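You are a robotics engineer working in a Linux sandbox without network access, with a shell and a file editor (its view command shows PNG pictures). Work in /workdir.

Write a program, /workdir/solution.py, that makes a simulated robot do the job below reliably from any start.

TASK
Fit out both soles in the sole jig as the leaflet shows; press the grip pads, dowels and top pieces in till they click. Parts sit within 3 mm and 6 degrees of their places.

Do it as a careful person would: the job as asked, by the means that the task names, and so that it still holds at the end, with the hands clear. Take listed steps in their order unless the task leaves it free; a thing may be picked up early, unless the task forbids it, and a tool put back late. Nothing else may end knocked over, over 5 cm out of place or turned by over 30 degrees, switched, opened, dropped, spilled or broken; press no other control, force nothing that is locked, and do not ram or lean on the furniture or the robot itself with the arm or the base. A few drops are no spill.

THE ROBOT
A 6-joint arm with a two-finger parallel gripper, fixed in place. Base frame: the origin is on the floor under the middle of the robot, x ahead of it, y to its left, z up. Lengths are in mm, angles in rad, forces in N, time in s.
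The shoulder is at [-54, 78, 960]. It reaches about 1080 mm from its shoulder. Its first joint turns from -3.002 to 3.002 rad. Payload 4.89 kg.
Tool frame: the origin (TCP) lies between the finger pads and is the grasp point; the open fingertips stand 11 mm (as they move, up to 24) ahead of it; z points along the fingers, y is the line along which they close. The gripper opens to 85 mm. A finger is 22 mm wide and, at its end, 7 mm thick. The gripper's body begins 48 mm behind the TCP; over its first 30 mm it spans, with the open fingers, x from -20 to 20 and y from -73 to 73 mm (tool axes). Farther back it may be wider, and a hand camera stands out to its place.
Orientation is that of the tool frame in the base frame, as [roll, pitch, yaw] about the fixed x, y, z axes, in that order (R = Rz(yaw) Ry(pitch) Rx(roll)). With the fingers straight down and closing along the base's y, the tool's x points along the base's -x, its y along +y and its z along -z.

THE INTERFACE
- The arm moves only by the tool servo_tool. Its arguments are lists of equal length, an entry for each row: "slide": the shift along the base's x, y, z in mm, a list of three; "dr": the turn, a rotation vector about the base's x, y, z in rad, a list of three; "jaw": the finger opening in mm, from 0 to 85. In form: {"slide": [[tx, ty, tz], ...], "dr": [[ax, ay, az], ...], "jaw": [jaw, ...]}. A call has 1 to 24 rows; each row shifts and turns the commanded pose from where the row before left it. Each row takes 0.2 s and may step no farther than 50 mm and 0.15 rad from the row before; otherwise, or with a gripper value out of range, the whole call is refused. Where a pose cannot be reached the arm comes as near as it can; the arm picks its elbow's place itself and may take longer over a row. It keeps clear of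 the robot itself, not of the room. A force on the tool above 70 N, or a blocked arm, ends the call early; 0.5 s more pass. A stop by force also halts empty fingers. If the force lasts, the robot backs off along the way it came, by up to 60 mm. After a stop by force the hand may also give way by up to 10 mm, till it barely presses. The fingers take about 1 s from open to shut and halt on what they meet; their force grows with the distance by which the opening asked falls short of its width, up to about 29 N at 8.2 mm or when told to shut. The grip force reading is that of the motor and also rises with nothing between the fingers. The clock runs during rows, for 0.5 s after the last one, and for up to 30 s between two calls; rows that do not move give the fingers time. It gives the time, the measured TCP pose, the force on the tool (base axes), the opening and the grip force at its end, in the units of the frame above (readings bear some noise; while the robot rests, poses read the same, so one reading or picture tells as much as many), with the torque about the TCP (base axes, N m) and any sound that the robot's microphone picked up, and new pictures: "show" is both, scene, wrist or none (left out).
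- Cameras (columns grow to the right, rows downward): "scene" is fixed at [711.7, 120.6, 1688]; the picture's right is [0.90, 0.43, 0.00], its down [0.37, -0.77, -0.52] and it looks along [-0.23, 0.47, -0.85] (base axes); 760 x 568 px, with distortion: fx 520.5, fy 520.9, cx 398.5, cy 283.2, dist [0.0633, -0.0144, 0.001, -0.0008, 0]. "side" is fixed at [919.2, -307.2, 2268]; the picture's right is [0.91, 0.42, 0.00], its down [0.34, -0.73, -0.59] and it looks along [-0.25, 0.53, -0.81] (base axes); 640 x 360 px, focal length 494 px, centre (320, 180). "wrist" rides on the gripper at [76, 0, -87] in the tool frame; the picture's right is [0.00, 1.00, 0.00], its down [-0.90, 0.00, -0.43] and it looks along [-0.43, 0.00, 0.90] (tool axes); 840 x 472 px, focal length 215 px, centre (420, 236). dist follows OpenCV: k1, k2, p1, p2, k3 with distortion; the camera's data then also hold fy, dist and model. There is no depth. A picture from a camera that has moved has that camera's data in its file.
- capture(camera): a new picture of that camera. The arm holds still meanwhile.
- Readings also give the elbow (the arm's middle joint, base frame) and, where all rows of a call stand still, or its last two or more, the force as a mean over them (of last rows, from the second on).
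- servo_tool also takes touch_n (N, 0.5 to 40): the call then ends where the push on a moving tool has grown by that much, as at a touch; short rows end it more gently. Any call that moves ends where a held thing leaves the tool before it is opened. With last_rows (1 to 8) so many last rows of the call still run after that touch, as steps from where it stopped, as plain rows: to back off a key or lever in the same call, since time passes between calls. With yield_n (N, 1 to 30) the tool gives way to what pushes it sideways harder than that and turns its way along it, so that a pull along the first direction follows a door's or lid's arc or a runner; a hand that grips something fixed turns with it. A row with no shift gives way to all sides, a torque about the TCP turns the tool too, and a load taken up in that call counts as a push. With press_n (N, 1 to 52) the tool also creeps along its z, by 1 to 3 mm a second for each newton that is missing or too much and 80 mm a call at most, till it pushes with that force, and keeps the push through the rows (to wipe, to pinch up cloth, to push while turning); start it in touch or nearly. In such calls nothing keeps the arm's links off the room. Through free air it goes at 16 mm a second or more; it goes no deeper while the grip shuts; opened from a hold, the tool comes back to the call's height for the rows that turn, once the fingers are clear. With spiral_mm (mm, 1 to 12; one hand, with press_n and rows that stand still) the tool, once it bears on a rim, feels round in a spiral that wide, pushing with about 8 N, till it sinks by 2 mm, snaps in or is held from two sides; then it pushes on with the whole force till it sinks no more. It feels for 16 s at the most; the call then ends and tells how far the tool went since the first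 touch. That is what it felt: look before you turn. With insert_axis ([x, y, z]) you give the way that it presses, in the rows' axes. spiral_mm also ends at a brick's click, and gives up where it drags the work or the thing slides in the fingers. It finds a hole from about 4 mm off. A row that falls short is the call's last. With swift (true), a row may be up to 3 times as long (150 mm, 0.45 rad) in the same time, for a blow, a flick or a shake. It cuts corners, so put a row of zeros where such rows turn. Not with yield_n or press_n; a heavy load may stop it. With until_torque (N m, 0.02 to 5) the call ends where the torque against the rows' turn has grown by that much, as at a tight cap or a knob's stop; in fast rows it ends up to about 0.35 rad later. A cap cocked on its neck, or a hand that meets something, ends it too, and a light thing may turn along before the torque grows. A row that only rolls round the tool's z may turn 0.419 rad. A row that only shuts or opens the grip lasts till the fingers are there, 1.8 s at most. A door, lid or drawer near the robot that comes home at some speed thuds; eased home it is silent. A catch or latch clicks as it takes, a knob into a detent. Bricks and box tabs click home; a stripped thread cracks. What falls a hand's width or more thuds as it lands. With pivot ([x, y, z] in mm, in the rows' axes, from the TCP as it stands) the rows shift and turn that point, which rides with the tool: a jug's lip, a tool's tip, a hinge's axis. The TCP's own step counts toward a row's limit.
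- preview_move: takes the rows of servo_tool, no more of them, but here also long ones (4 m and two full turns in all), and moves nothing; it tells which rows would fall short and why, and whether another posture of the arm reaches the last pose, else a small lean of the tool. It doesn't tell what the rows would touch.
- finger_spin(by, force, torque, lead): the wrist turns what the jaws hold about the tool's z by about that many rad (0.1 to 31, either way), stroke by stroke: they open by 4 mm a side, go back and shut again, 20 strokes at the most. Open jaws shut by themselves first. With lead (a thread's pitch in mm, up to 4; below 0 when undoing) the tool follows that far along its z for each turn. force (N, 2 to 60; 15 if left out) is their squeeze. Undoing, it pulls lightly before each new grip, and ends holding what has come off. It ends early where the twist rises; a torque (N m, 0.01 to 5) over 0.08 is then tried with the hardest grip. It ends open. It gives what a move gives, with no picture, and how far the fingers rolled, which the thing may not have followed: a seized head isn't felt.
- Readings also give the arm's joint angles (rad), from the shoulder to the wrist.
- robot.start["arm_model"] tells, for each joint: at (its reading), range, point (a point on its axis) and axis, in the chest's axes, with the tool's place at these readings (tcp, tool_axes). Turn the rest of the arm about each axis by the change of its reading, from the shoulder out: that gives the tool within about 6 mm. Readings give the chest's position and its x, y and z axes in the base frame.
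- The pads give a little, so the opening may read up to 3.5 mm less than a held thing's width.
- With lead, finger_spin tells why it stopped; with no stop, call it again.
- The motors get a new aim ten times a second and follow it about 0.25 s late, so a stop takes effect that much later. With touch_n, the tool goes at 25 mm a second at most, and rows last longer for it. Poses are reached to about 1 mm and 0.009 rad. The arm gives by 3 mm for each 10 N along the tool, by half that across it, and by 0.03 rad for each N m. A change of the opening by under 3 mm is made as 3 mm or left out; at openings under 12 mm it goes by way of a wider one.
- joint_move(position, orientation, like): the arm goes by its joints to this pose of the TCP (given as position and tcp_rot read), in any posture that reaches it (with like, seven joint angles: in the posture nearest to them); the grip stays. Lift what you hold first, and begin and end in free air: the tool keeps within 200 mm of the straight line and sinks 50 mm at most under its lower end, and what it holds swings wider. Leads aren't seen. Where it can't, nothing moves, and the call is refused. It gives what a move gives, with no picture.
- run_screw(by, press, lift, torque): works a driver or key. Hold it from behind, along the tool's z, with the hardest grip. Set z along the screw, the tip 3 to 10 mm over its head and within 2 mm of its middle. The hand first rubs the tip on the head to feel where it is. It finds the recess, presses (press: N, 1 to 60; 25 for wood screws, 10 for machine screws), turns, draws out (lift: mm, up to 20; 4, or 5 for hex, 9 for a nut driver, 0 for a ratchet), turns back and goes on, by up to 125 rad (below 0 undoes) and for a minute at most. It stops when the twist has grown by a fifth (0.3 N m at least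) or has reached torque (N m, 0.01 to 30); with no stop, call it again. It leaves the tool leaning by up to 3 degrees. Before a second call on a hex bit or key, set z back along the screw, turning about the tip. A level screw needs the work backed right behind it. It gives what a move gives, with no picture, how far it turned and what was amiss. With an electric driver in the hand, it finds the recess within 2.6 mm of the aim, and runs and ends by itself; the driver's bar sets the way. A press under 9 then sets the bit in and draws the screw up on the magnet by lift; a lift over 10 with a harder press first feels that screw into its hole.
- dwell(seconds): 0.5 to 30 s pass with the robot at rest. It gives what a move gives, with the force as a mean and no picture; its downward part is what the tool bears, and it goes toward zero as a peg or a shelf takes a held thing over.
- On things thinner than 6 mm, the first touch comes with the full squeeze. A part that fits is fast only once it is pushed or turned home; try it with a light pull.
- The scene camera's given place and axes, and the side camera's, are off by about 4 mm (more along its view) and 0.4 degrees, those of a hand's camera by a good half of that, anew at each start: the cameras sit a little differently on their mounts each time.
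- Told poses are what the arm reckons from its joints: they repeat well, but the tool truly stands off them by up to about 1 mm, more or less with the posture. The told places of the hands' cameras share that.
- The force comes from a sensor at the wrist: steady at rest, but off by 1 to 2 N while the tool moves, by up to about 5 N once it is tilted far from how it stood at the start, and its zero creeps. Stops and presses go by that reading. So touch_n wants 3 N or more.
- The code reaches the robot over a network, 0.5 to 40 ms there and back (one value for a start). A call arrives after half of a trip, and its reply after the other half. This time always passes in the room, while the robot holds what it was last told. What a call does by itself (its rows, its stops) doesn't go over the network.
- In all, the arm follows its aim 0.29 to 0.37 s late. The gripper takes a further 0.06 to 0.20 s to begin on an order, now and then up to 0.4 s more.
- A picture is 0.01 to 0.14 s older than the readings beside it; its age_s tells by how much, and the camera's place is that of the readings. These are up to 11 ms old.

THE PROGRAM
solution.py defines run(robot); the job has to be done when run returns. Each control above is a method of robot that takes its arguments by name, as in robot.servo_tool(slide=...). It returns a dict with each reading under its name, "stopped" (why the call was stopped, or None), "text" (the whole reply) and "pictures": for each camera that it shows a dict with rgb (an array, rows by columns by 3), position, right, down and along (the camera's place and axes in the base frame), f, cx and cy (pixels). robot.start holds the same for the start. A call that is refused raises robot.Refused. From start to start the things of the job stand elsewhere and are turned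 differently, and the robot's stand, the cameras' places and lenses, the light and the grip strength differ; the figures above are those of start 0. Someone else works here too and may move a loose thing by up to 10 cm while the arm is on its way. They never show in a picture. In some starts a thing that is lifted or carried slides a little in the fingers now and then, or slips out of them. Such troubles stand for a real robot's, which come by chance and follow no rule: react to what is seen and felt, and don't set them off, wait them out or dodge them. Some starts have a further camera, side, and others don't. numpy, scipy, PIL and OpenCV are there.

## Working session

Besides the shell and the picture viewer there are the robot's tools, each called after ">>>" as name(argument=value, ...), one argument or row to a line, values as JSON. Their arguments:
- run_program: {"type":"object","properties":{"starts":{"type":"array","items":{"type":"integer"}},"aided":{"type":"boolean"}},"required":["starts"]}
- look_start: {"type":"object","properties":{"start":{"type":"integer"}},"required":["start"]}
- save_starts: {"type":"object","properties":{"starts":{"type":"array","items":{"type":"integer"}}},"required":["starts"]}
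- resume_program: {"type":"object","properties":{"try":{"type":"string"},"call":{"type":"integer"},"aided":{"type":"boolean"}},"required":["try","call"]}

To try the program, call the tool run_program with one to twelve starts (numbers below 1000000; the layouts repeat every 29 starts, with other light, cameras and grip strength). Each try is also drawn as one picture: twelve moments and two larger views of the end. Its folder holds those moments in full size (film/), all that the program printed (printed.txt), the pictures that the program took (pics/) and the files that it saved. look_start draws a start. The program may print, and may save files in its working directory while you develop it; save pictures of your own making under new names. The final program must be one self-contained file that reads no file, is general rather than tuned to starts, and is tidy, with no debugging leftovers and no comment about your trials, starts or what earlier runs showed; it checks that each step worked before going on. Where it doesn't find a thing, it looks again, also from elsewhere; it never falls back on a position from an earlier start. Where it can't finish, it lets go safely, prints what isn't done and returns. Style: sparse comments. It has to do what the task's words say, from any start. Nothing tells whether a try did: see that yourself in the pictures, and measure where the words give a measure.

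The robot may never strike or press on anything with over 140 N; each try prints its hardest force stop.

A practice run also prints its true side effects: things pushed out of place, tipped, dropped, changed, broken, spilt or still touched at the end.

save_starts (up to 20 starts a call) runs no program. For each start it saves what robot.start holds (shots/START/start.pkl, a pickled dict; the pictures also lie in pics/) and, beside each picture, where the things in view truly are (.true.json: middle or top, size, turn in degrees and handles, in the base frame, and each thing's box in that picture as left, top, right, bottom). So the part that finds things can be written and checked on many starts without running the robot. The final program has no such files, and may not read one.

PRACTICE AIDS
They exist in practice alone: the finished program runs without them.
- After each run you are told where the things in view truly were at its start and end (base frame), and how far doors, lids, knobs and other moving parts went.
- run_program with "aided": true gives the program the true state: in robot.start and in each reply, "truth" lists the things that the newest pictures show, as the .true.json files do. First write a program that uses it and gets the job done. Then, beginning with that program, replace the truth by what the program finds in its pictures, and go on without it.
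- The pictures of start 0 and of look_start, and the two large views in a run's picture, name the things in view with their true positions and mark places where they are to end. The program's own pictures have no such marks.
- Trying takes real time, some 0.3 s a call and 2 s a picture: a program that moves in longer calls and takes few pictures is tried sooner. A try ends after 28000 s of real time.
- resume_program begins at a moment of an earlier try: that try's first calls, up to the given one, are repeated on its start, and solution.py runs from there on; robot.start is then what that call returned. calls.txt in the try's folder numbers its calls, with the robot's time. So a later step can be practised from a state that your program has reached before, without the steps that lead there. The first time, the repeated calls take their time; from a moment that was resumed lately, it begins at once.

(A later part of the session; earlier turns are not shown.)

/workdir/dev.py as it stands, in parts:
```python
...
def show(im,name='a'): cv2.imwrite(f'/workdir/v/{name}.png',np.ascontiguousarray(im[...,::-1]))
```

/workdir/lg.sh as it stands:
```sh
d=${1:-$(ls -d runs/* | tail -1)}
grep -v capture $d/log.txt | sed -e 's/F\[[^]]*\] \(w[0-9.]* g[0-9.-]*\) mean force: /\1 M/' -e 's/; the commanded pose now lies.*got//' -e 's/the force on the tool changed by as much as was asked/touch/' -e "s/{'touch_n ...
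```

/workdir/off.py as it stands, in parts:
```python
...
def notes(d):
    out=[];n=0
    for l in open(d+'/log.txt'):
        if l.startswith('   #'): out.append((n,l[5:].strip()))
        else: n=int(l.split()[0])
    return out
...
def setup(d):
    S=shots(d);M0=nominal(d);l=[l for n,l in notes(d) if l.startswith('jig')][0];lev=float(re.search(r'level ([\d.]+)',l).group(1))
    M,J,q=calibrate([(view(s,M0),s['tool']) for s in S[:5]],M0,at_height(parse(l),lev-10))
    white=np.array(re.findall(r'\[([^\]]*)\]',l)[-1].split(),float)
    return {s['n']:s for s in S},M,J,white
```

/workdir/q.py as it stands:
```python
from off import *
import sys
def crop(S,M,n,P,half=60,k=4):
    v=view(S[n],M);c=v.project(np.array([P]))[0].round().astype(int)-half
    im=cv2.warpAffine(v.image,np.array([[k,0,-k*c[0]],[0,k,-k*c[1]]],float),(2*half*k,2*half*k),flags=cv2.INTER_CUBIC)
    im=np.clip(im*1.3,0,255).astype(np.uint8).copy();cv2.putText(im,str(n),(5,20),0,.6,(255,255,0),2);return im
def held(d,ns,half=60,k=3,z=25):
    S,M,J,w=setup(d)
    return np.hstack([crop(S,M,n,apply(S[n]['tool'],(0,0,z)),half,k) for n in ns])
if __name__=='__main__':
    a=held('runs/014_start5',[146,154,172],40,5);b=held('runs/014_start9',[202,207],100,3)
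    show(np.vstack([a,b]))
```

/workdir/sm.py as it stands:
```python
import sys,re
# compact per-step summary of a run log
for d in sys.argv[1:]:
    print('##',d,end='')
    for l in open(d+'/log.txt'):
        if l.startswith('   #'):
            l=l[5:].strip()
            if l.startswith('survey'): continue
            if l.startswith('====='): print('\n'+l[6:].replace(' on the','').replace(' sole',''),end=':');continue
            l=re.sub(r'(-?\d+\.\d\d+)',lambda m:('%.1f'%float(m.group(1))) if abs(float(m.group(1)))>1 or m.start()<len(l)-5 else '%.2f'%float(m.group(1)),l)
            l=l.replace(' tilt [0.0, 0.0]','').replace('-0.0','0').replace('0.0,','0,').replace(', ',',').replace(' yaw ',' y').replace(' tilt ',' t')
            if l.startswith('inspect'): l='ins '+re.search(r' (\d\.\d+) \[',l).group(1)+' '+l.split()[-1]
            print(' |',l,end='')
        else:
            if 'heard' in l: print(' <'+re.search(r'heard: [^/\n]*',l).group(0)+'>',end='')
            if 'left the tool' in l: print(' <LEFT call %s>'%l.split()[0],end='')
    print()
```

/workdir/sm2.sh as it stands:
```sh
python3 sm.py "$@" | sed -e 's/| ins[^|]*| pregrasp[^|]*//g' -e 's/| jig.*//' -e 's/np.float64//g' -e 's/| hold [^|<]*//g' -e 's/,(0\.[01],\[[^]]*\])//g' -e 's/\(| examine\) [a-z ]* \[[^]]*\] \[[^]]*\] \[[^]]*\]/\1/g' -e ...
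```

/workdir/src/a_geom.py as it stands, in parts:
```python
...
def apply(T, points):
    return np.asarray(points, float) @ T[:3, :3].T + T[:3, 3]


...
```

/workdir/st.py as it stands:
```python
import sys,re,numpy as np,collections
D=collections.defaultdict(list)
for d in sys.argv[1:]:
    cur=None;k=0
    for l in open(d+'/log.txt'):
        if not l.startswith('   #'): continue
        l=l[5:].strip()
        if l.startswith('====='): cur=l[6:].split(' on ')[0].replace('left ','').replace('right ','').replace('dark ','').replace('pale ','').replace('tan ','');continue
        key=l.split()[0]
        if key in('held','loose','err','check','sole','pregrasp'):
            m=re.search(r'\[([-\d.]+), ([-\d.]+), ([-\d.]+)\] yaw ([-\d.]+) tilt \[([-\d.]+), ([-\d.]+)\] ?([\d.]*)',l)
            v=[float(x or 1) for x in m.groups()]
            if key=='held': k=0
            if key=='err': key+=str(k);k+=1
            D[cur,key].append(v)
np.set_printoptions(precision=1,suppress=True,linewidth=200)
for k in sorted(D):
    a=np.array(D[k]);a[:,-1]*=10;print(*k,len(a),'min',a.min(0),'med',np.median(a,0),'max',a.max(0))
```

>>> run_program(
  starts=[17,18,19,20,21],
  aided=true,
)

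```text
start 17: the program ran to its end; ended at 242 s after 166 calls; force stops 0; side effects: none; picture: runs/023_start17/film.png
truly, at the start (base frame, mm): left sole middle [183.0, 808.0, 767.0], turned 32.0 degrees; dark heel lift middle [538.0, 369.0, 763.0], turned 49.0 degrees; pale heel lift middle [414.0, 368.0, 763.0], turned 49.0 degrees; tan heel lift middle [592.0, 431.0, 763.0], turned 49.0 degrees; right sole middle [121.0, 908.0, 767.0], turned 32.0 degrees; dark heel lift middle [523.0, 492.0, 763.0], turned 49.0 degrees; pale heel lift middle [607.0, 308.0, 763.0], turned 49.0 degrees; tan heel lift middle [484.0, 308.0, 763.0], turned 49.0 degrees; heel dowel middle [634.0, 368.0, 763.0], turned -41.0 degrees; heel dowel middle [659.0, 397.0, 763.0], turned -41.0 degrees; rubber top piece middle [553.0, 247.0, 764.0], turned 49.0 degrees; grip pad middle [602.0, 534.0, 760.0], turned -41.0 degrees; heel dowel middle [663.0, 343.0, 763.0], turned -41.0 degrees; heel dowel middle [688.0, 372.0, 763.0], turned -41.0 degrees; rubber top piece middle [469.0, 430.0, 764.0], turned 49.0 degrees; grip pad middle [692.0, 454.0, 760.0], turned -41.0 degrees
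truly, at the end (base frame, mm): left sole middle [326.0, 710.0, 767.0], turned 45.0 degrees; dark heel lift middle [538.0, 369.0, 763.0], turned 49.0 degrees; pale heel lift middle [414.0, 368.0, 763.0], turned 49.0 degrees; tan heel lift middle [592.0, 431.0, 763.0], turned 49.0 degrees; right sole middle [261.0, 778.0, 764.0], turned 37.0 degrees; dark heel lift middle [523.0, 492.0, 763.0], turned 49.0 degrees; pale heel lift middle [607.0, 308.0, 763.0], turned 49.0 degrees; tan heel lift middle [484.0, 308.0, 763.0], turned 49.0 degrees; heel dowel middle [634.0, 368.0, 763.0], turned -41.0 degrees; heel dowel middle [659.0, 397.0, 763.0], turned -41.0 degrees; rubber top piece middle [553.0, 247.0, 764.0], turned 49.0 degrees; grip pad middle [602.0, 534.0, 760.0], turned -41.0 degrees; heel dowel middle [663.0, 343.0, 763.0], turned -41.0 degrees; heel dowel middle [688.0, 372.0, 763.0], turned -41.0 degrees; rubber top piece middle [469.0, 430.0, 764.0], turned 49.0 degrees; grip pad middle [692.0, 454.0, 760.0], turned -41.0 degrees
right sole: a move was stopped; trying again
right sole: there is no room for the fingers; trying again
right sole: the grip missed; trying again
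right sole: there is no room for the fingers; trying again
right sole: the grip missed; trying again
right sole: there is no room for the fingers; trying again
right sole: there is no room for the fingers; trying again
right sole: there is no room for the fingers; trying again
right sole: there is no room for the fingers; trying again
right sole: there is no room for the fingers; trying again
Stopped: it would not go in. Not done: right sole; grip pad on the left sole; grip pad on the right sole; dowel on the left sole; dowel on the left sole; dowel on the right sole; dowel on the right sole; dark lift on the left sole; dark lift on the right sole; pale lift on the left sole; pale lift on the right sole; tan lift on the left sole; tan lift on the right sole; top piece on the left sole; top piece on the right sole

start 18: the program ran to its end; ended at 485 s after 329 calls; force stops 0; side effects: none; picture: runs/023_start18/film.png
truly, at the start (base frame, mm): left sole middle [214.0, 843.0, 767.0], turned 56.0 degrees; dark heel lift middle [584.0, 391.0, 763.0], turned 46.0 degrees; pale heel lift middle [461.0, 396.0, 763.0], turned 46.0 degrees; tan heel lift middle [641.0, 451.0, 763.0], turned 46.0 degrees; right sole middle [117.0, 909.0, 767.0], turned 56.0 degrees; dark heel lift middle [575.0, 514.0, 763.0], turned 46.0 degrees; pale heel lift middle [651.0, 328.0, 763.0], turned 46.0 degrees; tan heel lift middle [528.0, 332.0, 763.0], turned 46.0 degrees; heel dowel middle [681.0, 386.0, 763.0], turned -44.0 degrees; heel dowel middle [707.0, 414.0, 763.0], turned -44.0 degrees; rubber top piece middle [594.0, 269.0, 764.0], turned 46.0 degrees; grip pad middle [656.0, 553.0, 760.0], turned -44.0 degrees; heel dowel middle [708.0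, 360.0, 763.0], turned -44.0 degrees; heel dowel middle [734.0, 388.0, 763.0], turned -44.0 degrees; rubber top piece middle [518.0, 455.0, 764.0], turned 46.0 degrees; grip pad middle [743.0, 470.0, 760.0], turned -44.0 degrees
truly, at the end (base frame, mm): left sole middle [362.0, 746.0, 767.0], turned 45.0 degrees; dark heel lift middle [584.0, 391.0, 763.0], turned 46.0 degrees; pale heel lift middle [461.0, 396.0, 763.0], turned 46.0 degrees; tan heel lift middle [641.0, 451.0, 763.0], turned 46.0 degrees; right sole middle [456.0, 653.0, 767.0], turned 45.0 degrees; dark heel lift middle [575.0, 514.0, 763.0], turned 46.0 degrees; pale heel lift middle [651.0, 328.0, 763.0], turned 46.0 degrees; tan heel lift middle [528.0, 332.0, 763.0], turned 46.0 degrees; heel dowel middle [681.0, 386.0, 763.0], turned -44.0 degrees; heel dowel middle [707.0, 414.0, 763.0], turned -44.0 degrees; rubber top piece middle [594.0, 269.0, 764.0], turned 46.0 degrees; grip pad middle [400.0, 786.0, 772.0], turned 44.0 degrees; heel dowel middle [708.0, 360.0, 763.0], turned -44.0 degrees; heel dowel middle [734.0, 388.0, 763.0], turned -44.0 degrees; rubber top piece middle [518.0, 455.0, 764.0], turned 46.0 degrees; grip pad middle [498.0, 692.0, 778.0], turned -138.0 degrees
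grip pad on the left sole: a move was stopped; trying again
grip pad on the right sole: a move was stopped; trying again
grip pad on the right sole: it did not click; trying again
grip pad on the right sole: it did not click; trying again
grip pad on the right sole: it did not click; trying again
grip pad on the right sole: it did not click; trying again
grip pad on the right sole: it did not click; trying again
grip pad on the right sole: it did not click; trying again
grip pad on the right sole: it did not click; trying again
grip pad on the right sole: it did not click; trying again
grip pad on the right sole: it did not click; trying again
Stopped: it would not go in. Not done: grip pad on the right sole; dowel on the left sole; dowel on the left sole; dowel on the right sole; dowel on the right sole; dark lift on the left sole; dark lift on the right sole; pale lift on the left sole; pale lift on the right sole; tan lift on the left sole; tan lift on the right sole; top piece on the left sole; top piece on the right sole

start 19: the program ran to its end; ended at 559 s after 395 calls; force stops 0; side effects: none; picture: runs/023_start19/film.png
truly, at the start (base frame, mm): left sole middle [186.0, 875.0, 767.0], turned 30.0 degrees; dark heel lift middle [558.0, 413.0, 763.0], turned 47.0 degrees; pale heel lift middle [435.0, 416.0, 763.0], turned 47.0 degrees; tan heel lift middle [614.0, 472.0, 763.0], turned 47.0 degrees; right sole middle [127.0, 977.0, 767.0], turned 30.0 degrees; dark heel lift middle [547.0, 535.0, 763.0], turned 47.0 degrees; pale heel lift middle [625.0, 350.0, 763.0], turned 47.0 degrees; tan heel lift middle [502.0, 353.0, 763.0], turned 47.0 degrees; heel dowel middle [654.0, 409.0, 763.0], turned -43.0 degrees;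 heel dowel middle [680.0, 436.0, 763.0], turned -43.0 degrees; rubber top piece middle [569.0, 290.0, 764.0], turned 47.0 degrees; grip pad middle [628.0, 575.0, 760.0], turned -43.0 degrees; heel dowel middle [682.0, 383.0, 763.0], turned -43.0 degrees; heel dowel middle [708.0, 410.0, 763.0], turned -43.0 degrees; rubber top piece middle [491.0, 476.0, 764.0], turned 47.0 degrees; grip pad middle [715.0, 493.0, 760.0], turned -43.0 degrees
truly, at the end (base frame, mm): left sole middle [326.0, 709.0, 767.0], turned 45.0 degrees; dark heel lift middle [262.0, 645.0, 775.0], turned 44.0 degrees; pale heel lift middle [263.0, 645.0, 781.0], turned 44.0 degrees; tan heel lift middle [354.0, 553.0, 787.0], turned 45.0 degrees; right sole middle [419.0, 615.0, 767.0], turned 45.0 degrees; dark heel lift middle [353.0, 553.0, 775.0], turned 44.0 degrees; pale heel lift middle [354.0, 553.0, 781.0], turned 45.0 degrees; tan heel lift middle [262.0, 645.0, 787.0], turned 44.0 degrees; rubber top piece middle [262.0, 645.0, 795.0], turned 47.0 degrees; grip pad middle [365.0, 749.0, 772.0], turned 43.0 degrees; rubber top piece middle [354.0, 553.0, 795.0], turned 45.0 degrees; grip pad middle [458.0, 654.0, 772.0], turned 45.0 degrees; heel parts board middle [587.0, 444.0, 750.0], turned -43.0 degrees; leaflet middle [640.0, 812.0, 873.0], turned -39.0 degrees
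left sole: a move was stopped; trying again
grip pad on the left sole: a move was stopped; trying again
grip pad on the right sole: a move was stopped; trying again
dark lift on the right sole: a move was stopped; trying again
pale lift on the left sole: a move was stopped; trying again
tan lift on the left sole: a move was stopped; trying again
top piece on the left sole: a move was stopped; trying again
top piece on the right sole: a move was stopped; trying again

start 20: the program ran to its end; ended at 488 s after 358 calls; force stops 0; side effects: none; picture: runs/023_start20/film.png
truly, at the start (base frame, mm): left sole middle [115.0, 743.0, 767.0], turned 43.0 degrees; dark heel lift middle [487.0, 363.0, 763.0], turned 39.0 degrees; pale heel lift middle [365.0, 384.0, 763.0], turned 39.0 degrees; tan heel lift middle [551.0, 415.0, 763.0], turned 39.0 degrees; right sole middle [36.0, 830.0, 767.0], turned 43.0 degrees; dark heel lift middle [493.0, 486.0, 763.0], turned 39.0 degrees; pale heel lift middle [545.0, 291.0, 763.0], turned 39.0 degrees; tan heel lift middle [423.0, 312.0, 763.0], turned 39.0 degrees; heel dowel middle [582.0, 346.0, 763.0], turned -51.0 degrees; heel dowel middle [611.0, 370.0, 763.0], turned -51.0 degrees; rubber top piece middle [481.0, 240.0, 764.0], turned 39.0 degrees; grip pad middle [579.0, 514.0, 760.0], turned -51.0 degrees; heel dowel middle [606.0, 316.0, 763.0], turned -51.0 degrees; heel dowel middle [635.0, 340.0, 763.0], turned -51.0 degrees; rubber top piece middle [429.0, 435.0, 764.0], turned 39.0 degrees; grip pad middle [654.0, 420.0, 760.0], turned -51.0 degrees
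truly, at the end (base frame, mm): left sole middle [290.0, 674.0, 767.0], turned 45.0 degrees; dark heel lift middle [226.0, 609.0, 775.0], turned 45.0 degrees; pale heel lift middle [226.0, 608.0, 781.0], turned 45.0 degrees; tan heel lift middle [318.0, 517.0, 787.0], turned 44.0 degrees; right sole middle [383.0, 580.0, 767.0], turned 45.0 degrees; dark heel lift middle [318.0, 517.0, 775.0], turned 45.0 degrees; pale heel lift middle [318.0, 517.0, 781.0], turned 44.0 degrees; tan heel lift middle [227.0, 609.0, 787.0], turned 45.0 degrees; heel dowel middle [236.0, 618.0, 779.0], turned -51.0 degrees; heel dowel middle [218.0, 599.0, 779.0], turned -52.0 degrees; rubber top piece middle [227.0, 608.0, 795.0], turned 46.0 degrees; grip pad middle [423.0, 619.0, 772.0], turned 45.0 degrees; heel dowel middle [309.0, 508.0, 779.0], turned -52.0 degrees; heel dowel middle [328.0, 527.0, 779.0], turned -52.0 degrees; rubber top piece middle [318.0, 517.0, 795.0], turned 45.0 degrees; grip pad middle [328.0, 713.0, 772.0], turned 46.0 degrees
grip pad on the right sole: a move was stopped; trying again
pale lift on the left sole: a move was stopped; trying again
top piece on the left sole: a move was stopped; trying again
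top piece on the right sole: a move was stopped; trying again

start 21: the program ran to its end; ended at 649 s after 467 calls; force stops 0; side effects: none; picture: runs/023_start21/film.png
truly, at the start (base frame, mm): left sole middle [149.0, 831.0, 767.0], turned 72.0 degrees; dark heel lift middle [524.0, 373.0, 763.0], turned 50.0 degrees; pale heel lift middle [401.0, 370.0, 763.0], turned 50.0 degrees; tan heel lift middle [577.0, 435.0, 763.0], turned 50.0 degrees; right sole middle [37.0, 867.0, 767.0], turned 72.0 degrees; dark heel lift middle [507.0, 495.0, 763.0], turned 50.0 degrees; pale heel lift middle [595.0, 313.0, 763.0], turned 50.0 degrees; tan heel lift middle [471.0, 310.0, 763.0], turned 50.0 degrees; heel dowel middle [621.0, 374.0, 763.0], turned -40.0 degrees; heel dowel middle [645.0, 403.0, 763.0], turned -40.0 degrees; rubber top piece middle [542.0, 251.0, 764.0], turned 50.0 degrees; grip pad middle [586.0, 538.0, 760.0], turned -40.0 degrees; heel dowel middle [650.0, 349.0, 763.0], turned -40.0 degrees; heel dowel middle [674.0, 378.0, 763.0], turned -40.0 degrees; rubber top piece middle [454.0, 432.0, 764.0], turned 50.0 degrees; grip pad middle [677.0, 461.0, 760.0], turned -40.0 degrees
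truly, at the end (base frame, mm): left sole middle [291.0, 674.0, 767.0], turned 45.0 degrees; dark heel lift middle [319.0, 516.0, 775.0], turned 45.0 degrees; pale heel lift middle [319.0, 516.0, 781.0], turned 45.0 degrees; tan heel lift middle [319.0, 516.0, 787.0], turned 46.0 degrees; right sole middle [383.0, 580.0, 767.0], turned 45.0 degrees; dark heel lift middle [228.0, 609.0, 775.0], turned 48.0 degrees; pale heel lift middle [228.0, 609.0, 781.0], turned 48.0 degrees; tan heel lift middle [228.0, 609.0, 787.0], turned 47.0 degrees; rubber top piece middle [319.0, 516.0, 795.0], turned 45.0 degrees; grip pad middle [423.0, 619.0, 772.0], turned 47.0 degrees; rubber top piece middle [228.0, 609.0, 795.0], turned 46.0 degrees; grip pad middle [330.0, 713.0, 772.0], turned 46.0 degrees; heel parts board middle [552.0, 405.0, 750.0], turned -40.0 degrees; leaflet middle [603.0, 784.0, 873.0], turned -41.0 degrees
right sole: a move was stopped; trying again
grip pad on the left sole: a move was stopped; trying again
grip pad on the right sole: a move was stopped; trying again
pale lift on the right sole: a move was stopped; trying again
tan lift on the right sole: a move was stopped; trying again
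top piece on the left sole: it is not on its seat; trying again
top piece on the right sole: a move was stopped; trying again
```

```bash
cd /workdir; sh sm2.sh runs/023_start17 | grep '!!' | cut -c1-1300;  sh sm2.sh runs/023_start18 | grep -e '^grip pad right' | cut -c1-1500; sh sm2.sh runs/023_start21 | grep -e '^top piece left' -e 'lift left' | cut -c1-1500; sh sm2.sh runs/023_start19 runs/023_start20 runs/023_start21 | grep -o 'examine[^|]*| *[a-z]*' | sed -e 's/examine//' -e 's/in jig//' | cut -c1-100
```

```text
right: | INJECT 5 13 | !! a move was stopped | check 0 [2.6,-0.2,-1.1] y-0.6 0.07 | hunt [(0.6,[3,160]),(0.4,[-46,163]),(0.4,[76,151]),(0.3,[-92,167]),(0.3,[120,142]),(0.2,[46,184])] | examine y38.7 t[7.5,-17.5] 0.9 in jig [ 1.8 156 5.6] TRUE [3,157,0] t20 | !! there is no room for the fingers | check 0 [2.3,0.5,0] y0.6 0.09 | hunt [(0.5,[5,159]),(0.4,[-50,164]),(0.3,[61,152]),(0.3,[107,148]),(0.3,[-94,173]),(0.2,[38,192])] | examine y38.6 t[7.6,-17.2] 0.9 in jig [ 1.9 155.9 6] TRUE [3,157,0] t20 | plan ((2.9),'[-11.4,2.3,12.2] y180 t[-11.4,0]',54,16,True) | !! the grip missed | check 0 [3.2,0.2,-1.4] y0.6 0.09 | hunt [(0.6,[6,162]),(0.4,[-49,167]),(0.3,[107,146]),(0.3,[52,159]),(0.3,[-93,180]),(0.2,[110,75])] | examine y37.8 t[7.7,-18.8] 1 in jig [ 2.2 157.8 6] TRUE [2,159,0] t21 | !! there is no room for the fingers | check 0 [3.9,-1.2,-1.4] y-0.5 0.09 | hunt [(0.6,[6,162]),(0.5,[-49,167]),(0.3,[62,154]),(0.3,[110,149]),(0.3,[-95,170]),(0.2,[39,195])] | examine y37.8 t[8.3,-19.1] 1 in jig [ 2.2 157.9 7] TRUE [2,159,0] t21 | plan ((4.4),'[-11.4,2.5,12.1] y180 t[-11.4,0]',54,16,True) | !! the grip missed | check 0 [2.6,-0.7,-0.1] y-0.6 0.09 | hunt [(0.5,[5,164]),(0.4,[-50,169]),(0.3,[106,148]),(0.3,[51,160]),(0.3,[-94,182]),(0.2,[72,118])] | examine y37.3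 t[8.6,-20] 1 in jig [ 2.
grip pad right: <LEFT call 86> | !! a move was stopped | check 0 [0,0,0] y0 0 | hunt [(0.8,[35,-190]),(0.2,[45,82])] | examine y0.2 t[-7.1,8.3] 1 in jig [ 36.3 -190.6 -10.1] TRUE [36,-190,-10] t170 | plan ((1.9),'[-12,0,16.4] y0 t[-5.7,0]',50,16,True) | held [5.1,-0.2,-0.5] y0.6 t[0,-0.1] 0.96 | loose [5.1,-0.2,0.4] y0.5 t[-1.5,0.1] 0.98 | err [-0.1,0.3,8.5] | err [-0.3,0.2,0.8] | err [-0.3,-0.1,0.5] | check 0.9 [0.6,0.2,0.6] y0.3 0.98 | pressed 08 | pressed 0.32 | !! it did not click | check 0.9 [1.8,0.2,0.6] y0.3 0.99 | check 0.9 [1.7,0,0.6] y0.2 1 | pressed 0.12 | pressed 0.22 | !! it did not click | check 0.9 [2.8,0.3,0.1] y0.6 1 | hunt [(0.9,[64,-67]),(0.2,[46,71])] | examine y45.3 t[-0.2,0.6] 1 in jig [ 59.4 -66.9 16.3] TRUE [60,-66,16] t180 | held [-0.1,0.3,0] y0 0.98 | loose [-0.2,-0.1,-0.2] y-1.6 t[-0.6,-3.5] 0.98 | err [-0.4,-0.9,9.4] | err [-0.1,-1,0.5] | err [0.2,-0.9,0] | check 0.9 [0,-0.9,0.6] y0.2 0.93 | pressed 0.12 | pressed 08 | !! it did not click | check 0.9 [1.5,-1.2,0.5] y0.3 0.98 | check 0.9 [0.6,-1.4,0.7] y0.3 0.95 | pressed 0.12 | pressed 0.12 | !! it did not click | check 0.9 [1.6,-0.9,0.6] y0.2 0.99 | plan ((0.8),'[-4.1,0,17.2] y-180 t[11.4,0]',50,16,True) | held [0.8,0.9,0.1] y0.3 t[0,0.1] 0.98 | loose [1.7,1,-1] y0.7 t[-0.2,0.8] 1 | err [-0.1,-0.4,8.6] | err [0.2,-0.6,0.8] | err [0.5,-0.6,0.7] | check 0.9 [0.7,-0.4,0.4] y0.2 1 | pressed 0.02 | pressed 0.12 | !! it did not click | check 0.9 [1.4,-0.1,0.3] y0.1 1 | check 0.9 [1.8,0.1,0.5] y0.2 0.98 
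dark lift left: | held [0,0.3,0] y0.2 0.94 | loose [0.3,0.3,-0.4] y0.3 t[-0.4,-0.1] 0.95 | err [0.3,0,25.5] | err [0.6,0.3,0.1] | check 0.9 [0.7,-0.1,-0.2] y-0.1 0.85
pale lift left: | held [-0.1,0.6,0] y0.4 0.96 | loose [-0.3,0.6,0.2] y0.4 t[0,0.1] 0.98 | err [0.2,-0.1,19.6] | err [0.3,0,0.2] | check 0.9 [0.5,0,-0.2] y0.1 0.93
tan lift left: | held [0.4,0.5,0] y-0.1 0.92 | loose [0.2,0.5,0.2] y-0.1 t[-0.4,-0.3] 0.97 | err [0.2,0.3,13.3] | err [0.4,0.1,-0.3] | check 0.9 [0,-0.1,-0.6] y0 0.92
top piece left: | held [-0.7,0.2,0] y0.4 0.69 | loose [-9.3,-0.3,-3.9] y0.3 t[-34.9,-1] 0.87 | err [0.3,-0.2,8.9] | err [0.4,0,9.8] | held [3.7,-1.5,-2.9] y0.3 t[0,-0.2] 0.54 | loose [4.8,0.4,-8.8] y-0.1 t[2.7,1.1] 0.98 | err [0.2,0.3,6.3] | err [0.5,0,3.4] | err [0.5,0.3,3.1] | held [0,0,0] y0 1 | loose [0,0.1,0] y-0.1 t[0,0.7] 1 | err [0.6,-0.1,7.1] | err [0.1,0.1,3.2] | err [3.8,-1.6,1.7] <heard: snap > | err [3.8,-1.1,0] | check 0.9 [3.1,-1.1,-0.7] y1.7 0.96 | !! it is not on its seat | check 0.9 [3.1,-1.2,-0.9] y1.6 0.95 | hunt [(0.6,[-76,62]),(0.2,[-117,54]),(0.2,[120,205])] | examine y46.8 t[-0.5,-0.4] 1 in jig [-87.9 64.1 36.5] TRUE [-87,64,34] t0 | plan ((0.9),'[0.1,0,14.2] y180 t[11.4,0]',54,16,True) | held [0.6,0.1,0.1] y0.1 0.79 | loose [-1.3,0.1,-2.1] y-0.1 t[-6.5,0.3] 0.95 | err [-0.4,-0.1,6.9] | err [-0.4,-0.2,-0.5] | err [-0.5,-0.1,-0.9] | check 0.9 [0.9,-0.7,-0.8] y1.3 0.99
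 y172.9 t[8.6,21.6] 0.9  [ 84.2 -185.1 2.1] TRUE [82,-186,-4] t24 | plan
 y14.1 t[-2,1.1] 0.8  [-105.8 -147. -7.6] TRUE [-106,-147,-12] t0 | plan
 y21 t[-16.9,13.9] 0.9  [-96.7 3 1.7] TRUE [-96,3,-2] t22 | plan
 y65 t[1.3,-0.5] 0.9  [ -18.1 -166.5 -6] TRUE [-19,-166,-11] t0 | plan
 y87.1 1  [-108.1 -6.6 -7.7 ] TRUE [-107,-8,-12] t0 | plan
 y44.1 t[8.7,-11.9] 1  [-143.1 -233.2 0.7] TRUE [-143,-232,-4] t14 | plan
 y15.5 t[0.4,-2.6] 1  [ 77.4 -73 21.6] TRUE [78,-73,17] t0 | held
 y14.2 t[-5.3,-6.2] 1  [ 79.9 -157.3 -4.2] TRUE [81,-157,-9] t8 | plan
 y58.8 t[0,0.5] 1  [ -96.6 -168.6 -7.4] TRUE [-97,-169,-10] t0 | plan
 y42.2 t[-5.8,5.1] 0.8  [ -23.4 -161.2 -10.2] TRUE [-23,-162,-13] t12 | plan
 y46.8 t[-0.5,-0.4] 1  [-87.9 64.1 36.5] TRUE [-87,64,34] t0 | plan
 y46.5 t[-10.6,-13.9] 0.9  [ -85.2 -231.3 3.3] TRUE [-84,-231,0] t17 | held
```

```bash
cd /workdir; sh lg.sh runs/023_start17 | grep -m1 -B5 'grip missed' | cut -c1-170; sh lg.sh runs/023_start21 | sed -n '/===== top piece on the left/,/===== top piece on the right/p' | grep -v -e examine -e hunt | cut -c1-130 | sed -n 9,70p
```

```text
66 t103.9 8r [-34.2, 16.5, -122.9] j70.0  -> [262.5, 761.2, 803.0] w70.3 g0.0 M[1.2, 0.19, 0.74]
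67 t105.0 2r [-0.2, -0.4, -0.3] j70.0  -> [262.4, 761.2, 803.1] F[0.9, -0.1, 1.2] w70.3 g0.1 
68 t106.7 5r [-6.7, 4.1, -22.9] j70.0 T5} -> [255.8, 765.1, 779.7] F[1.2, -0.1, 1.3] w70.3 g0.1 
69 t107.6 1r [0.0, 0.0, 0.0] j70.0  -> [255.9, 765.1, 779.7] w70.3 g0.0 M[0.94, -0.49, 1.53]
70 t109.8 2r [0.0, 0.0, 0.0] j0.0  -> [256.0, 765.0, 779.9] w59.1 g37.9 M[1.17, -0.66, 1.56]
   # TROUBLE the grip missed
   # hold [-0.22  0.1  -1.03]
368 t512.9 10r [-227.2, 175.8, 42.0] j0.0  -> [228.7, 611.0, 822.9] w50.0 g29.4 M[-0.83, -0.03, -0.59]
   # held [-0.74, 0.16, 0.0] yaw 0.36 tilt [-0.0, -0.0] 0.69
   # loose [-9.3, -0.27, -3.91] yaw 0.33 tilt [-34.93, -0.98] 0.87
370 t515.1 6r [12.6, 12.7, -12.2] j0.0  -> [241.3, 623.6, 814.7] F[-4.5, -1.9, 11.3] w53.6 g32.0 
371 t516.1 2r [-0.0, 0.1, -3.2] j0.0  -> [241.4, 624.1, 813.4] F[-4.3, -1.3, 14.9] w54.4 g32.0 
372 t517.2 2r [-0.1, -0.3, -2.2] j0.0  -> [241.5, 623.9, 812.8] F[-5.5, -1.3, 20.2] w54.4 g31.7 
373 t518.3 2r [-0.1, -0.2, -1.7] j0.0  -> [241.7, 623.8, 812.6] F[-3.6, 0.6, 23.1] w54.4 g31.5 
   # err [0.35, -0.18, 8.94] yaw 0.03 tilt [0.02, -0.32]
374 t519.5 9r [0.0, 0.0, -12.0] j0.0 T5} -> [241.9, 624.2, 813.3] F[-2.1, 0.5, 3.4] w54.4 g31.8 stopped in row 4: touch
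375 t520.4 1r [0.0, 0.0, 0.0] j0.0  -> [241.6, 624.0, 813.4] w54.4 g31.6 M[-1.76, 0.75, 3.47]
   # err [0.4, 0.01, 9.82] yaw 0.02 tilt [0.26, -0.05]
376 t521.8 4r [-0.3, -0.3, 2.3] j0.0  -> [240.9, 622.8, 814.7] w54.4 g31.9 M[-1.77, 0.67, 2.69]
   # held [3.74, -1.49, -2.86] yaw 0.27 tilt [0.0, -0.21] 0.54
   # loose [4.85, 0.39, -8.81] yaw -0.14 tilt [2.73, 1.14] 0.98
378 t523.0 2r [-3.0, -3.5, 5.5] j0.0  -> [237.9, 619.6, 819.5] F[-1.8, 0.9, -0.8] w54.4 g31.6 
   # err [0.17, 0.28, 6.34] yaw -0.08 tilt [0.29, -0.28]
379 t524.6 9r [0.0, 0.0, -12.0] j0.0 T5} -> [238.4, 619.6, 816.6] F[-1.7, 0.5, 0.3] w54.4 g31.8 stopped in row 6: touch
380 t525.5 1r [0.0, 0.0, 0.0] j0.0  -> [238.3, 619.6, 816.6] w54.4 g32.6 M[-1.93, 0.49, 0.43]
   # err [0.45, -0.01, 3.44] yaw -0.08 tilt [0.29, -0.28]
381 t527.0 5r [0.0, 0.0, -7.4] j0.0 T10} -> [238.9, 620.3, 816.2] F[-2.4, 0.7, 1.7] w54.4 g31.7 stopped in row 5: touch
382 t527.9 1r [0.0, 0.0, 0.0] j0.0  -> [238.1, 619.9, 816.3] w54.4 g31.7 M[-2.05, 0.65, 1.37]
   # err [0.52, 0.35, 3.14] yaw -0.08 tilt [0.29, -0.28]
383 t529.4 4r [-0.2, -0.6, 8.9] j0.0  -> [238.2, 618.9, 824.3] w54.4 g32.0 M[-2.1, 0.46, -0.48]
   # held [-0.02, 0.0, 0.01] yaw -0.02 tilt [0.0, 0.02] 1.0
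   # loose [-0.02, 0.06, -0.02] yaw -0.10 tilt [0.0, 0.68] 1.0
385 t530.5 2r [-0.3, 0.4, -4.1] j0.0  -> [237.3, 619.1, 820.3] F[-1.7, 0.6, 0.1] w54.4 g32.3 
386 t531.5 2r [0.4, 0.1, -0.0] j0.0  -> [237.3, 619.1, 820.4] F[-2.1, 0.0, 0.0] w54.4 g31.5 
387 t532.6 2r [0.4, 0.1, -0.1] j0.0  -> [238.4, 619.6, 820.4] F[-2.3, 0.8, 0.3] w54.4 g31.5 
388 t533.6 2r [-0.4, -0.3, -0.1] j0.0  -> [238.4, 619.6, 820.4] F[-2.0, 0.4, 0.3] w54.4 g32.4 
   # err [0.64, -0.13, 7.11] yaw -0.08 tilt [-0.23, -0.07]
389 t535.4 9r [0.0, 0.0, -12.0] j0.0 T5} -> [238.0, 619.4, 816.5] F[-1.9, 0.7, 0.8] w54.4 g32.1 stopped in row 6: touch
390 t536.3 1r [0.0, 0.0, 0.0] j0.0  -> [237.9, 619.4, 816.5] w54.4 g31.4 M[-2.09, 0.65, 0.9]
   # err [0.14, 0.08, 3.21] yaw -0.08 tilt [-0.23, -0.07]
391 t551.7 24r [0.0, 0.0, 0.0] j0.0 {'press_n': 12, 'spiral_mm': 5, 'insert_axis': [0, 0, -1]} -> [241.7, 621.1, 814.9] w54.4 g31.
392 t552.6 1r [0.0, 0.0, 0.0] j0.0  -> [241.5, 621.3, 814.8] w54.4 g31.8 M[-4.12, 0.91, 2.7]
   # err [3.81, -1.61, 1.73] yaw 1.74 tilt [0.58, -0.15]
393 t555.2 13r [0.0, 0.0, -18.0] j0.0 T26} -> [241.1, 621.6, 813.0] F[-5.8, 1.0, 2.0] w54.4 g31.8 heard: snap / stopped in row 10:
394 t556.1 1r [0.0, 0.0, 0.0] j0.0  -> [241.1, 621.6, 813.1] w54.4 g31.6 M[-5.7, 0.94, 2.83]
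   # err [3.78, -1.15, -0.0] yaw 1.81 tilt [0.46, -0.06]
395 t557.8 2r [0.0, 0.0, 0.0] j64.0  -> [241.1, 621.6, 813.1] w64.4 g0.0 M[-2.16, 0.77, 0.22]
396 t558.6 1r [10.0, 10.5, 20.4] j64.0  -> [252.8, 631.2, 832.2] F[-2.1, 0.4, 0.3] w64.4 g0.2 
397 t560.9 8r [29.7, 33.6, 17.0] j64.0  -> [281.9, 664.9, 850.0] w64.4 g0.0 M[-0.33, -0.39, -0.31]
   # sole [2.45, -0.82, 0.0] yaw 0.20 tilt [0.0, 0.0] 0.96
   # check 0.9 [3.07, -1.09, -0.69] yaw 1.69 tilt [0.0, 0.0] 0.96
   # TROUBLE it is not on its seat
399 t562.0 2r [0.0, 0.0, 0.0] j64.0  -> [281.9, 664.9, 849.8] w64.4 g0.1 M[-0.88, -0.75, -0.64]
400 t562.8 1r [0.1, 0.1, 25.0] j64.0  -> [281.7, 664.6, 874.6] F[-0.3, -0.3, -0.6] w64.4 g0.2 
401 t564.3 4r [0.8, 0.2, -25.4] j64.0  -> [282.7, 664.8, 848.8] w64.4 g0.0 M[-0.53, -0.54, -0.09]
   # sole [2.37, -0.92, 0.0] yaw 0.18 tilt [0.0, 0.0] 0.96
   # check 0.9 [3.11, -1.18, -0.9] yaw 1.59 tilt [0.0, 0.0] 0.95
403 t566.2 6r [-8.9, -7.5, 110.4] j85.0  -> [274.0, 657.5, 959.1] w85.3 g0.0 M[-0.43, -0.56, -0.14]
405 t568.2 6r [13.5, 8.5, -94.9] j85.0  -> [287.4, 666.1, 864.4] w85.3 g0.0 M[-0.05, -0.04, -0.18]
407 t569.7 4r [-56.5, 7.0, -0.2] j85.0  -> [231.2, 672.9, 864.9] w85.3 g0.1 M[-0.29, -0.61, -0.17]
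409 t571.2 4r [63.4, -63.4, -0.7] j85.0  -> [293.7, 609.4, 863.6] w85.3 g0.1 M[-0.41, -0.97, -0.27]
   # plan (np.float64(0.91), '[0.09, 0.0, 14.15] yaw 180.00 tilt [11.38, -0.0]', 54, 16, True)
411 t574.3 5r [-65.9, -1.3, -40.6] j70.0  -> [228.2, 608.7, 823.5] w70.6 g0.0 M[0.03, -0.97, -0.08]
412 t575.4 2r [-0.3, -0.5, -0.4] j70.0  -> [227.8, 607.8, 822.9] F[0.4, -1.0, 0.2] w70.6 g0.1 
413 t576.7 3r [1.6, 1.7, -11.0] j70.0 T5} -> [229.5, 609.6, 811.9] F[-0.2, -1.3, 0.1] w70.6 g0.1 
414 t577.5 1r [0.0, 0.0, 0.0] j70.0  -> [229.5, 609.5, 811.9] w70.6 g0.0 M[-0.12, -1.05, 0.39]
415 t579.2 2r [0.0, 0.0, 0.0] j0.0  -> [229.3, 609.7, 812.2] w54.0 g31.2 M[-0.2, -0.97, 0.48]
   # hold [ 0.06  0.02 -0.34]
```

```bash
cd /workdir; grep -n -A22 'left the tool' runs/023_start18/log.txt | grep -e capture -e '#' | cut -c1-100; python3 - <<'E'
from q import *
S,M,J,w=setup('runs/023_start18');P=apply(J,(36,-190,-10))
ns=[n for n in S if n>86][2:5]
a=np.hstack([crop(S,M,n,P,66,3) for n in ns])
S,M,J,w=setup('runs/022_start13');P=apply(J,(55,-191,-10))
n0=[n for n,l in notes('runs/022_start13') if l.startswith('examine grip')][1]
b=np.hstack([crop(S,M,n,P,66,3) for n in (n0-4,n0-2,n0)])
show(np.vstack([a,b]))
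E
```

```text
131-   # TROUBLE a move was stopped
135-90 capture {'camera': 'wrist'}
136-   # sole [-0.22, 0.21, 0.0] yaw -0.09 tilt [0.0, 0.0] 0.99
137-   # check 0.0 [-0.0, 0.0, 0.0] yaw -0.00 tilt [0.0, 0.0] 0.0
139-92 capture {'camera': 'wrist'}
140-   # hunt [(0.82, [35.0, -190.0]), (0.16, [45.0, 82.0]), (0.15, [190.0, 26.0]), (0.14, [190.0, -
142-94 capture {'camera': 'wrist'}
144-96 capture {'camera': 'wrist'}
146-98 capture {'camera': 'wrist'}
147-   # examine grip pad [0.86, 0.9, 0.85] [569.37 587.6  750.47] [568.3, 588.65, 752.32] yaw 0.22 
148-   # plan (np.float64(1.91), '[-11.96, -0.0, 16.43] yaw -0.00 tilt [-5.72, 0.0]', 50, 16, True)
```

View /workdir/v/a.png

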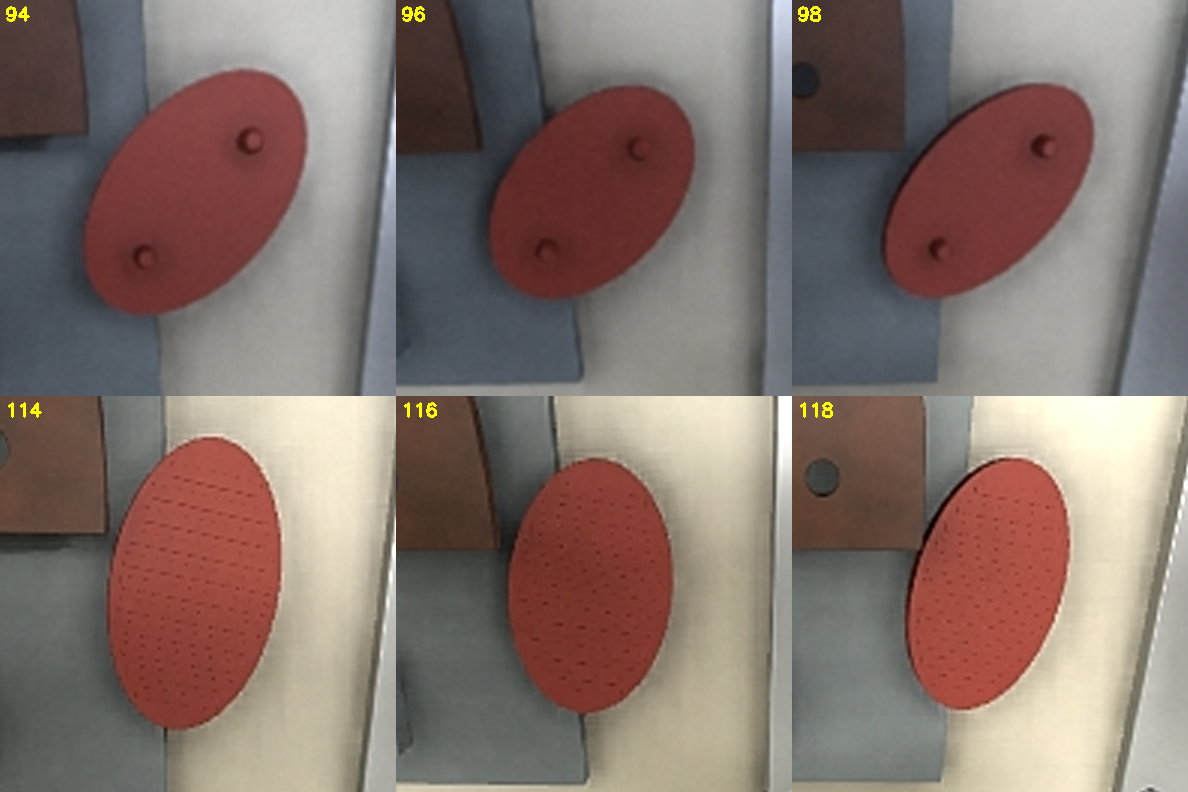

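```bash
cd /workdir; python3 st.py runs/014_* runs/021_start1[56] runs/022_start1[34] runs/023_start{19,20} | grep -e ' sole ' -e 'check' -e '^sole' | cut -c1-190
```

```text
dowel sole 47 min [-1.6 -0.6  0.  -0.5  0.   0.   9.3] med [-0.2  0.   0.   0.   0.   0.   9.9] max [ 1.3  0.5  0.   0.3  0.   0.  10. ]
grip pad check 31 min [-0.7 -1.  -0.3 -0.7  0.   0.   0. ] med [0.  0.  0.5 0.5 0.  0.  9.9] max [ 0.8  1.7  3.7  7.5  0.   0.  10. ]
grip pad sole 31 min [-0.5 -0.8  0.  -0.7  0.   0.   8.5] med [0.1 0.  0.  0.  0.  0.  9.8] max [ 0.8  0.6  0.   0.5  0.   0.  10. ]
lift check 92 min [-0.8 -0.9 -5.7 -0.8  0.   0.   5.3] med [ 0.2 -0.1 -0.1  0.1  0.   0.   9.2] max [ 1.1  1.1 13.7  0.8  0.   0.  10. ]
sole check 25 min [-0.7 -0.4 -0.9 -0.4  0.   0.   9.1] med [ 0.1 -0.1 -0.2  0.   0.   0.   9.9] max [ 0.6  0.3  0.1  0.3  0.   0.  10. ]
sole err0 23 min [-0.5 -0.7 10.2 -0.4 -0.4 -0.3 10. ] med [-0.2 -0.1 10.9 -0.  -0.1 -0.1 10. ] max [ 0.5  0.5 11.8  0.3  0.3  0.3 10. ]
sole err1 23 min [-0.7 -0.4 -0.2 -0.4 -0.4 -0.4 10. ] med [-0.  -0.   0.1 -0.  -0.2 -0.1 10. ] max [ 0.7  0.6  0.6  0.3  0.   0.3 10. ]
sole held 23 min [-0.5 -0.5 -0.1 -0.3 -0.  -0.1  3.8] med [ 0.   0.1  0.  -0.1  0.   0.   9.6] max [ 0.8  0.8  0.1  0.2 -0.   0.  10. ]
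sole loose 23 min [-0.5 -0.3 -2.5 -0.3 -0.3 -0.7  9. ] med [ 0.   0.   0.1 -0.1  0.   0.1  9.8] max [ 1.2  0.8  0.9  0.1  3.3  0.5 10. ]
sole pregrasp 24 min [-0.5 -0.4  0.  -0.1  0.   0.   9.1] med [-0. -0.  0. -0.  0.  0. 10.] max [ 0.3  0.4  0.   0.1  0.   0.  10. ]
top piece check 24 min [-0.5 -0.5 -8.  -1.9  0.   0.   9.1] med [ 0.2  0.2 -0.3  0.1  0.   0.   9.9] max [ 0.5  1.9  0.9  2.5  0.   0.  10. ]
top piece sole 24 min [-0.9 -0.5  0.  -0.7  0.   0.   6.8] med [-0.1  0.1  0.  -0.1  0.   0.   9.7] max [ 0.5  0.7  0.   0.2  0.   0.  10. ]
```

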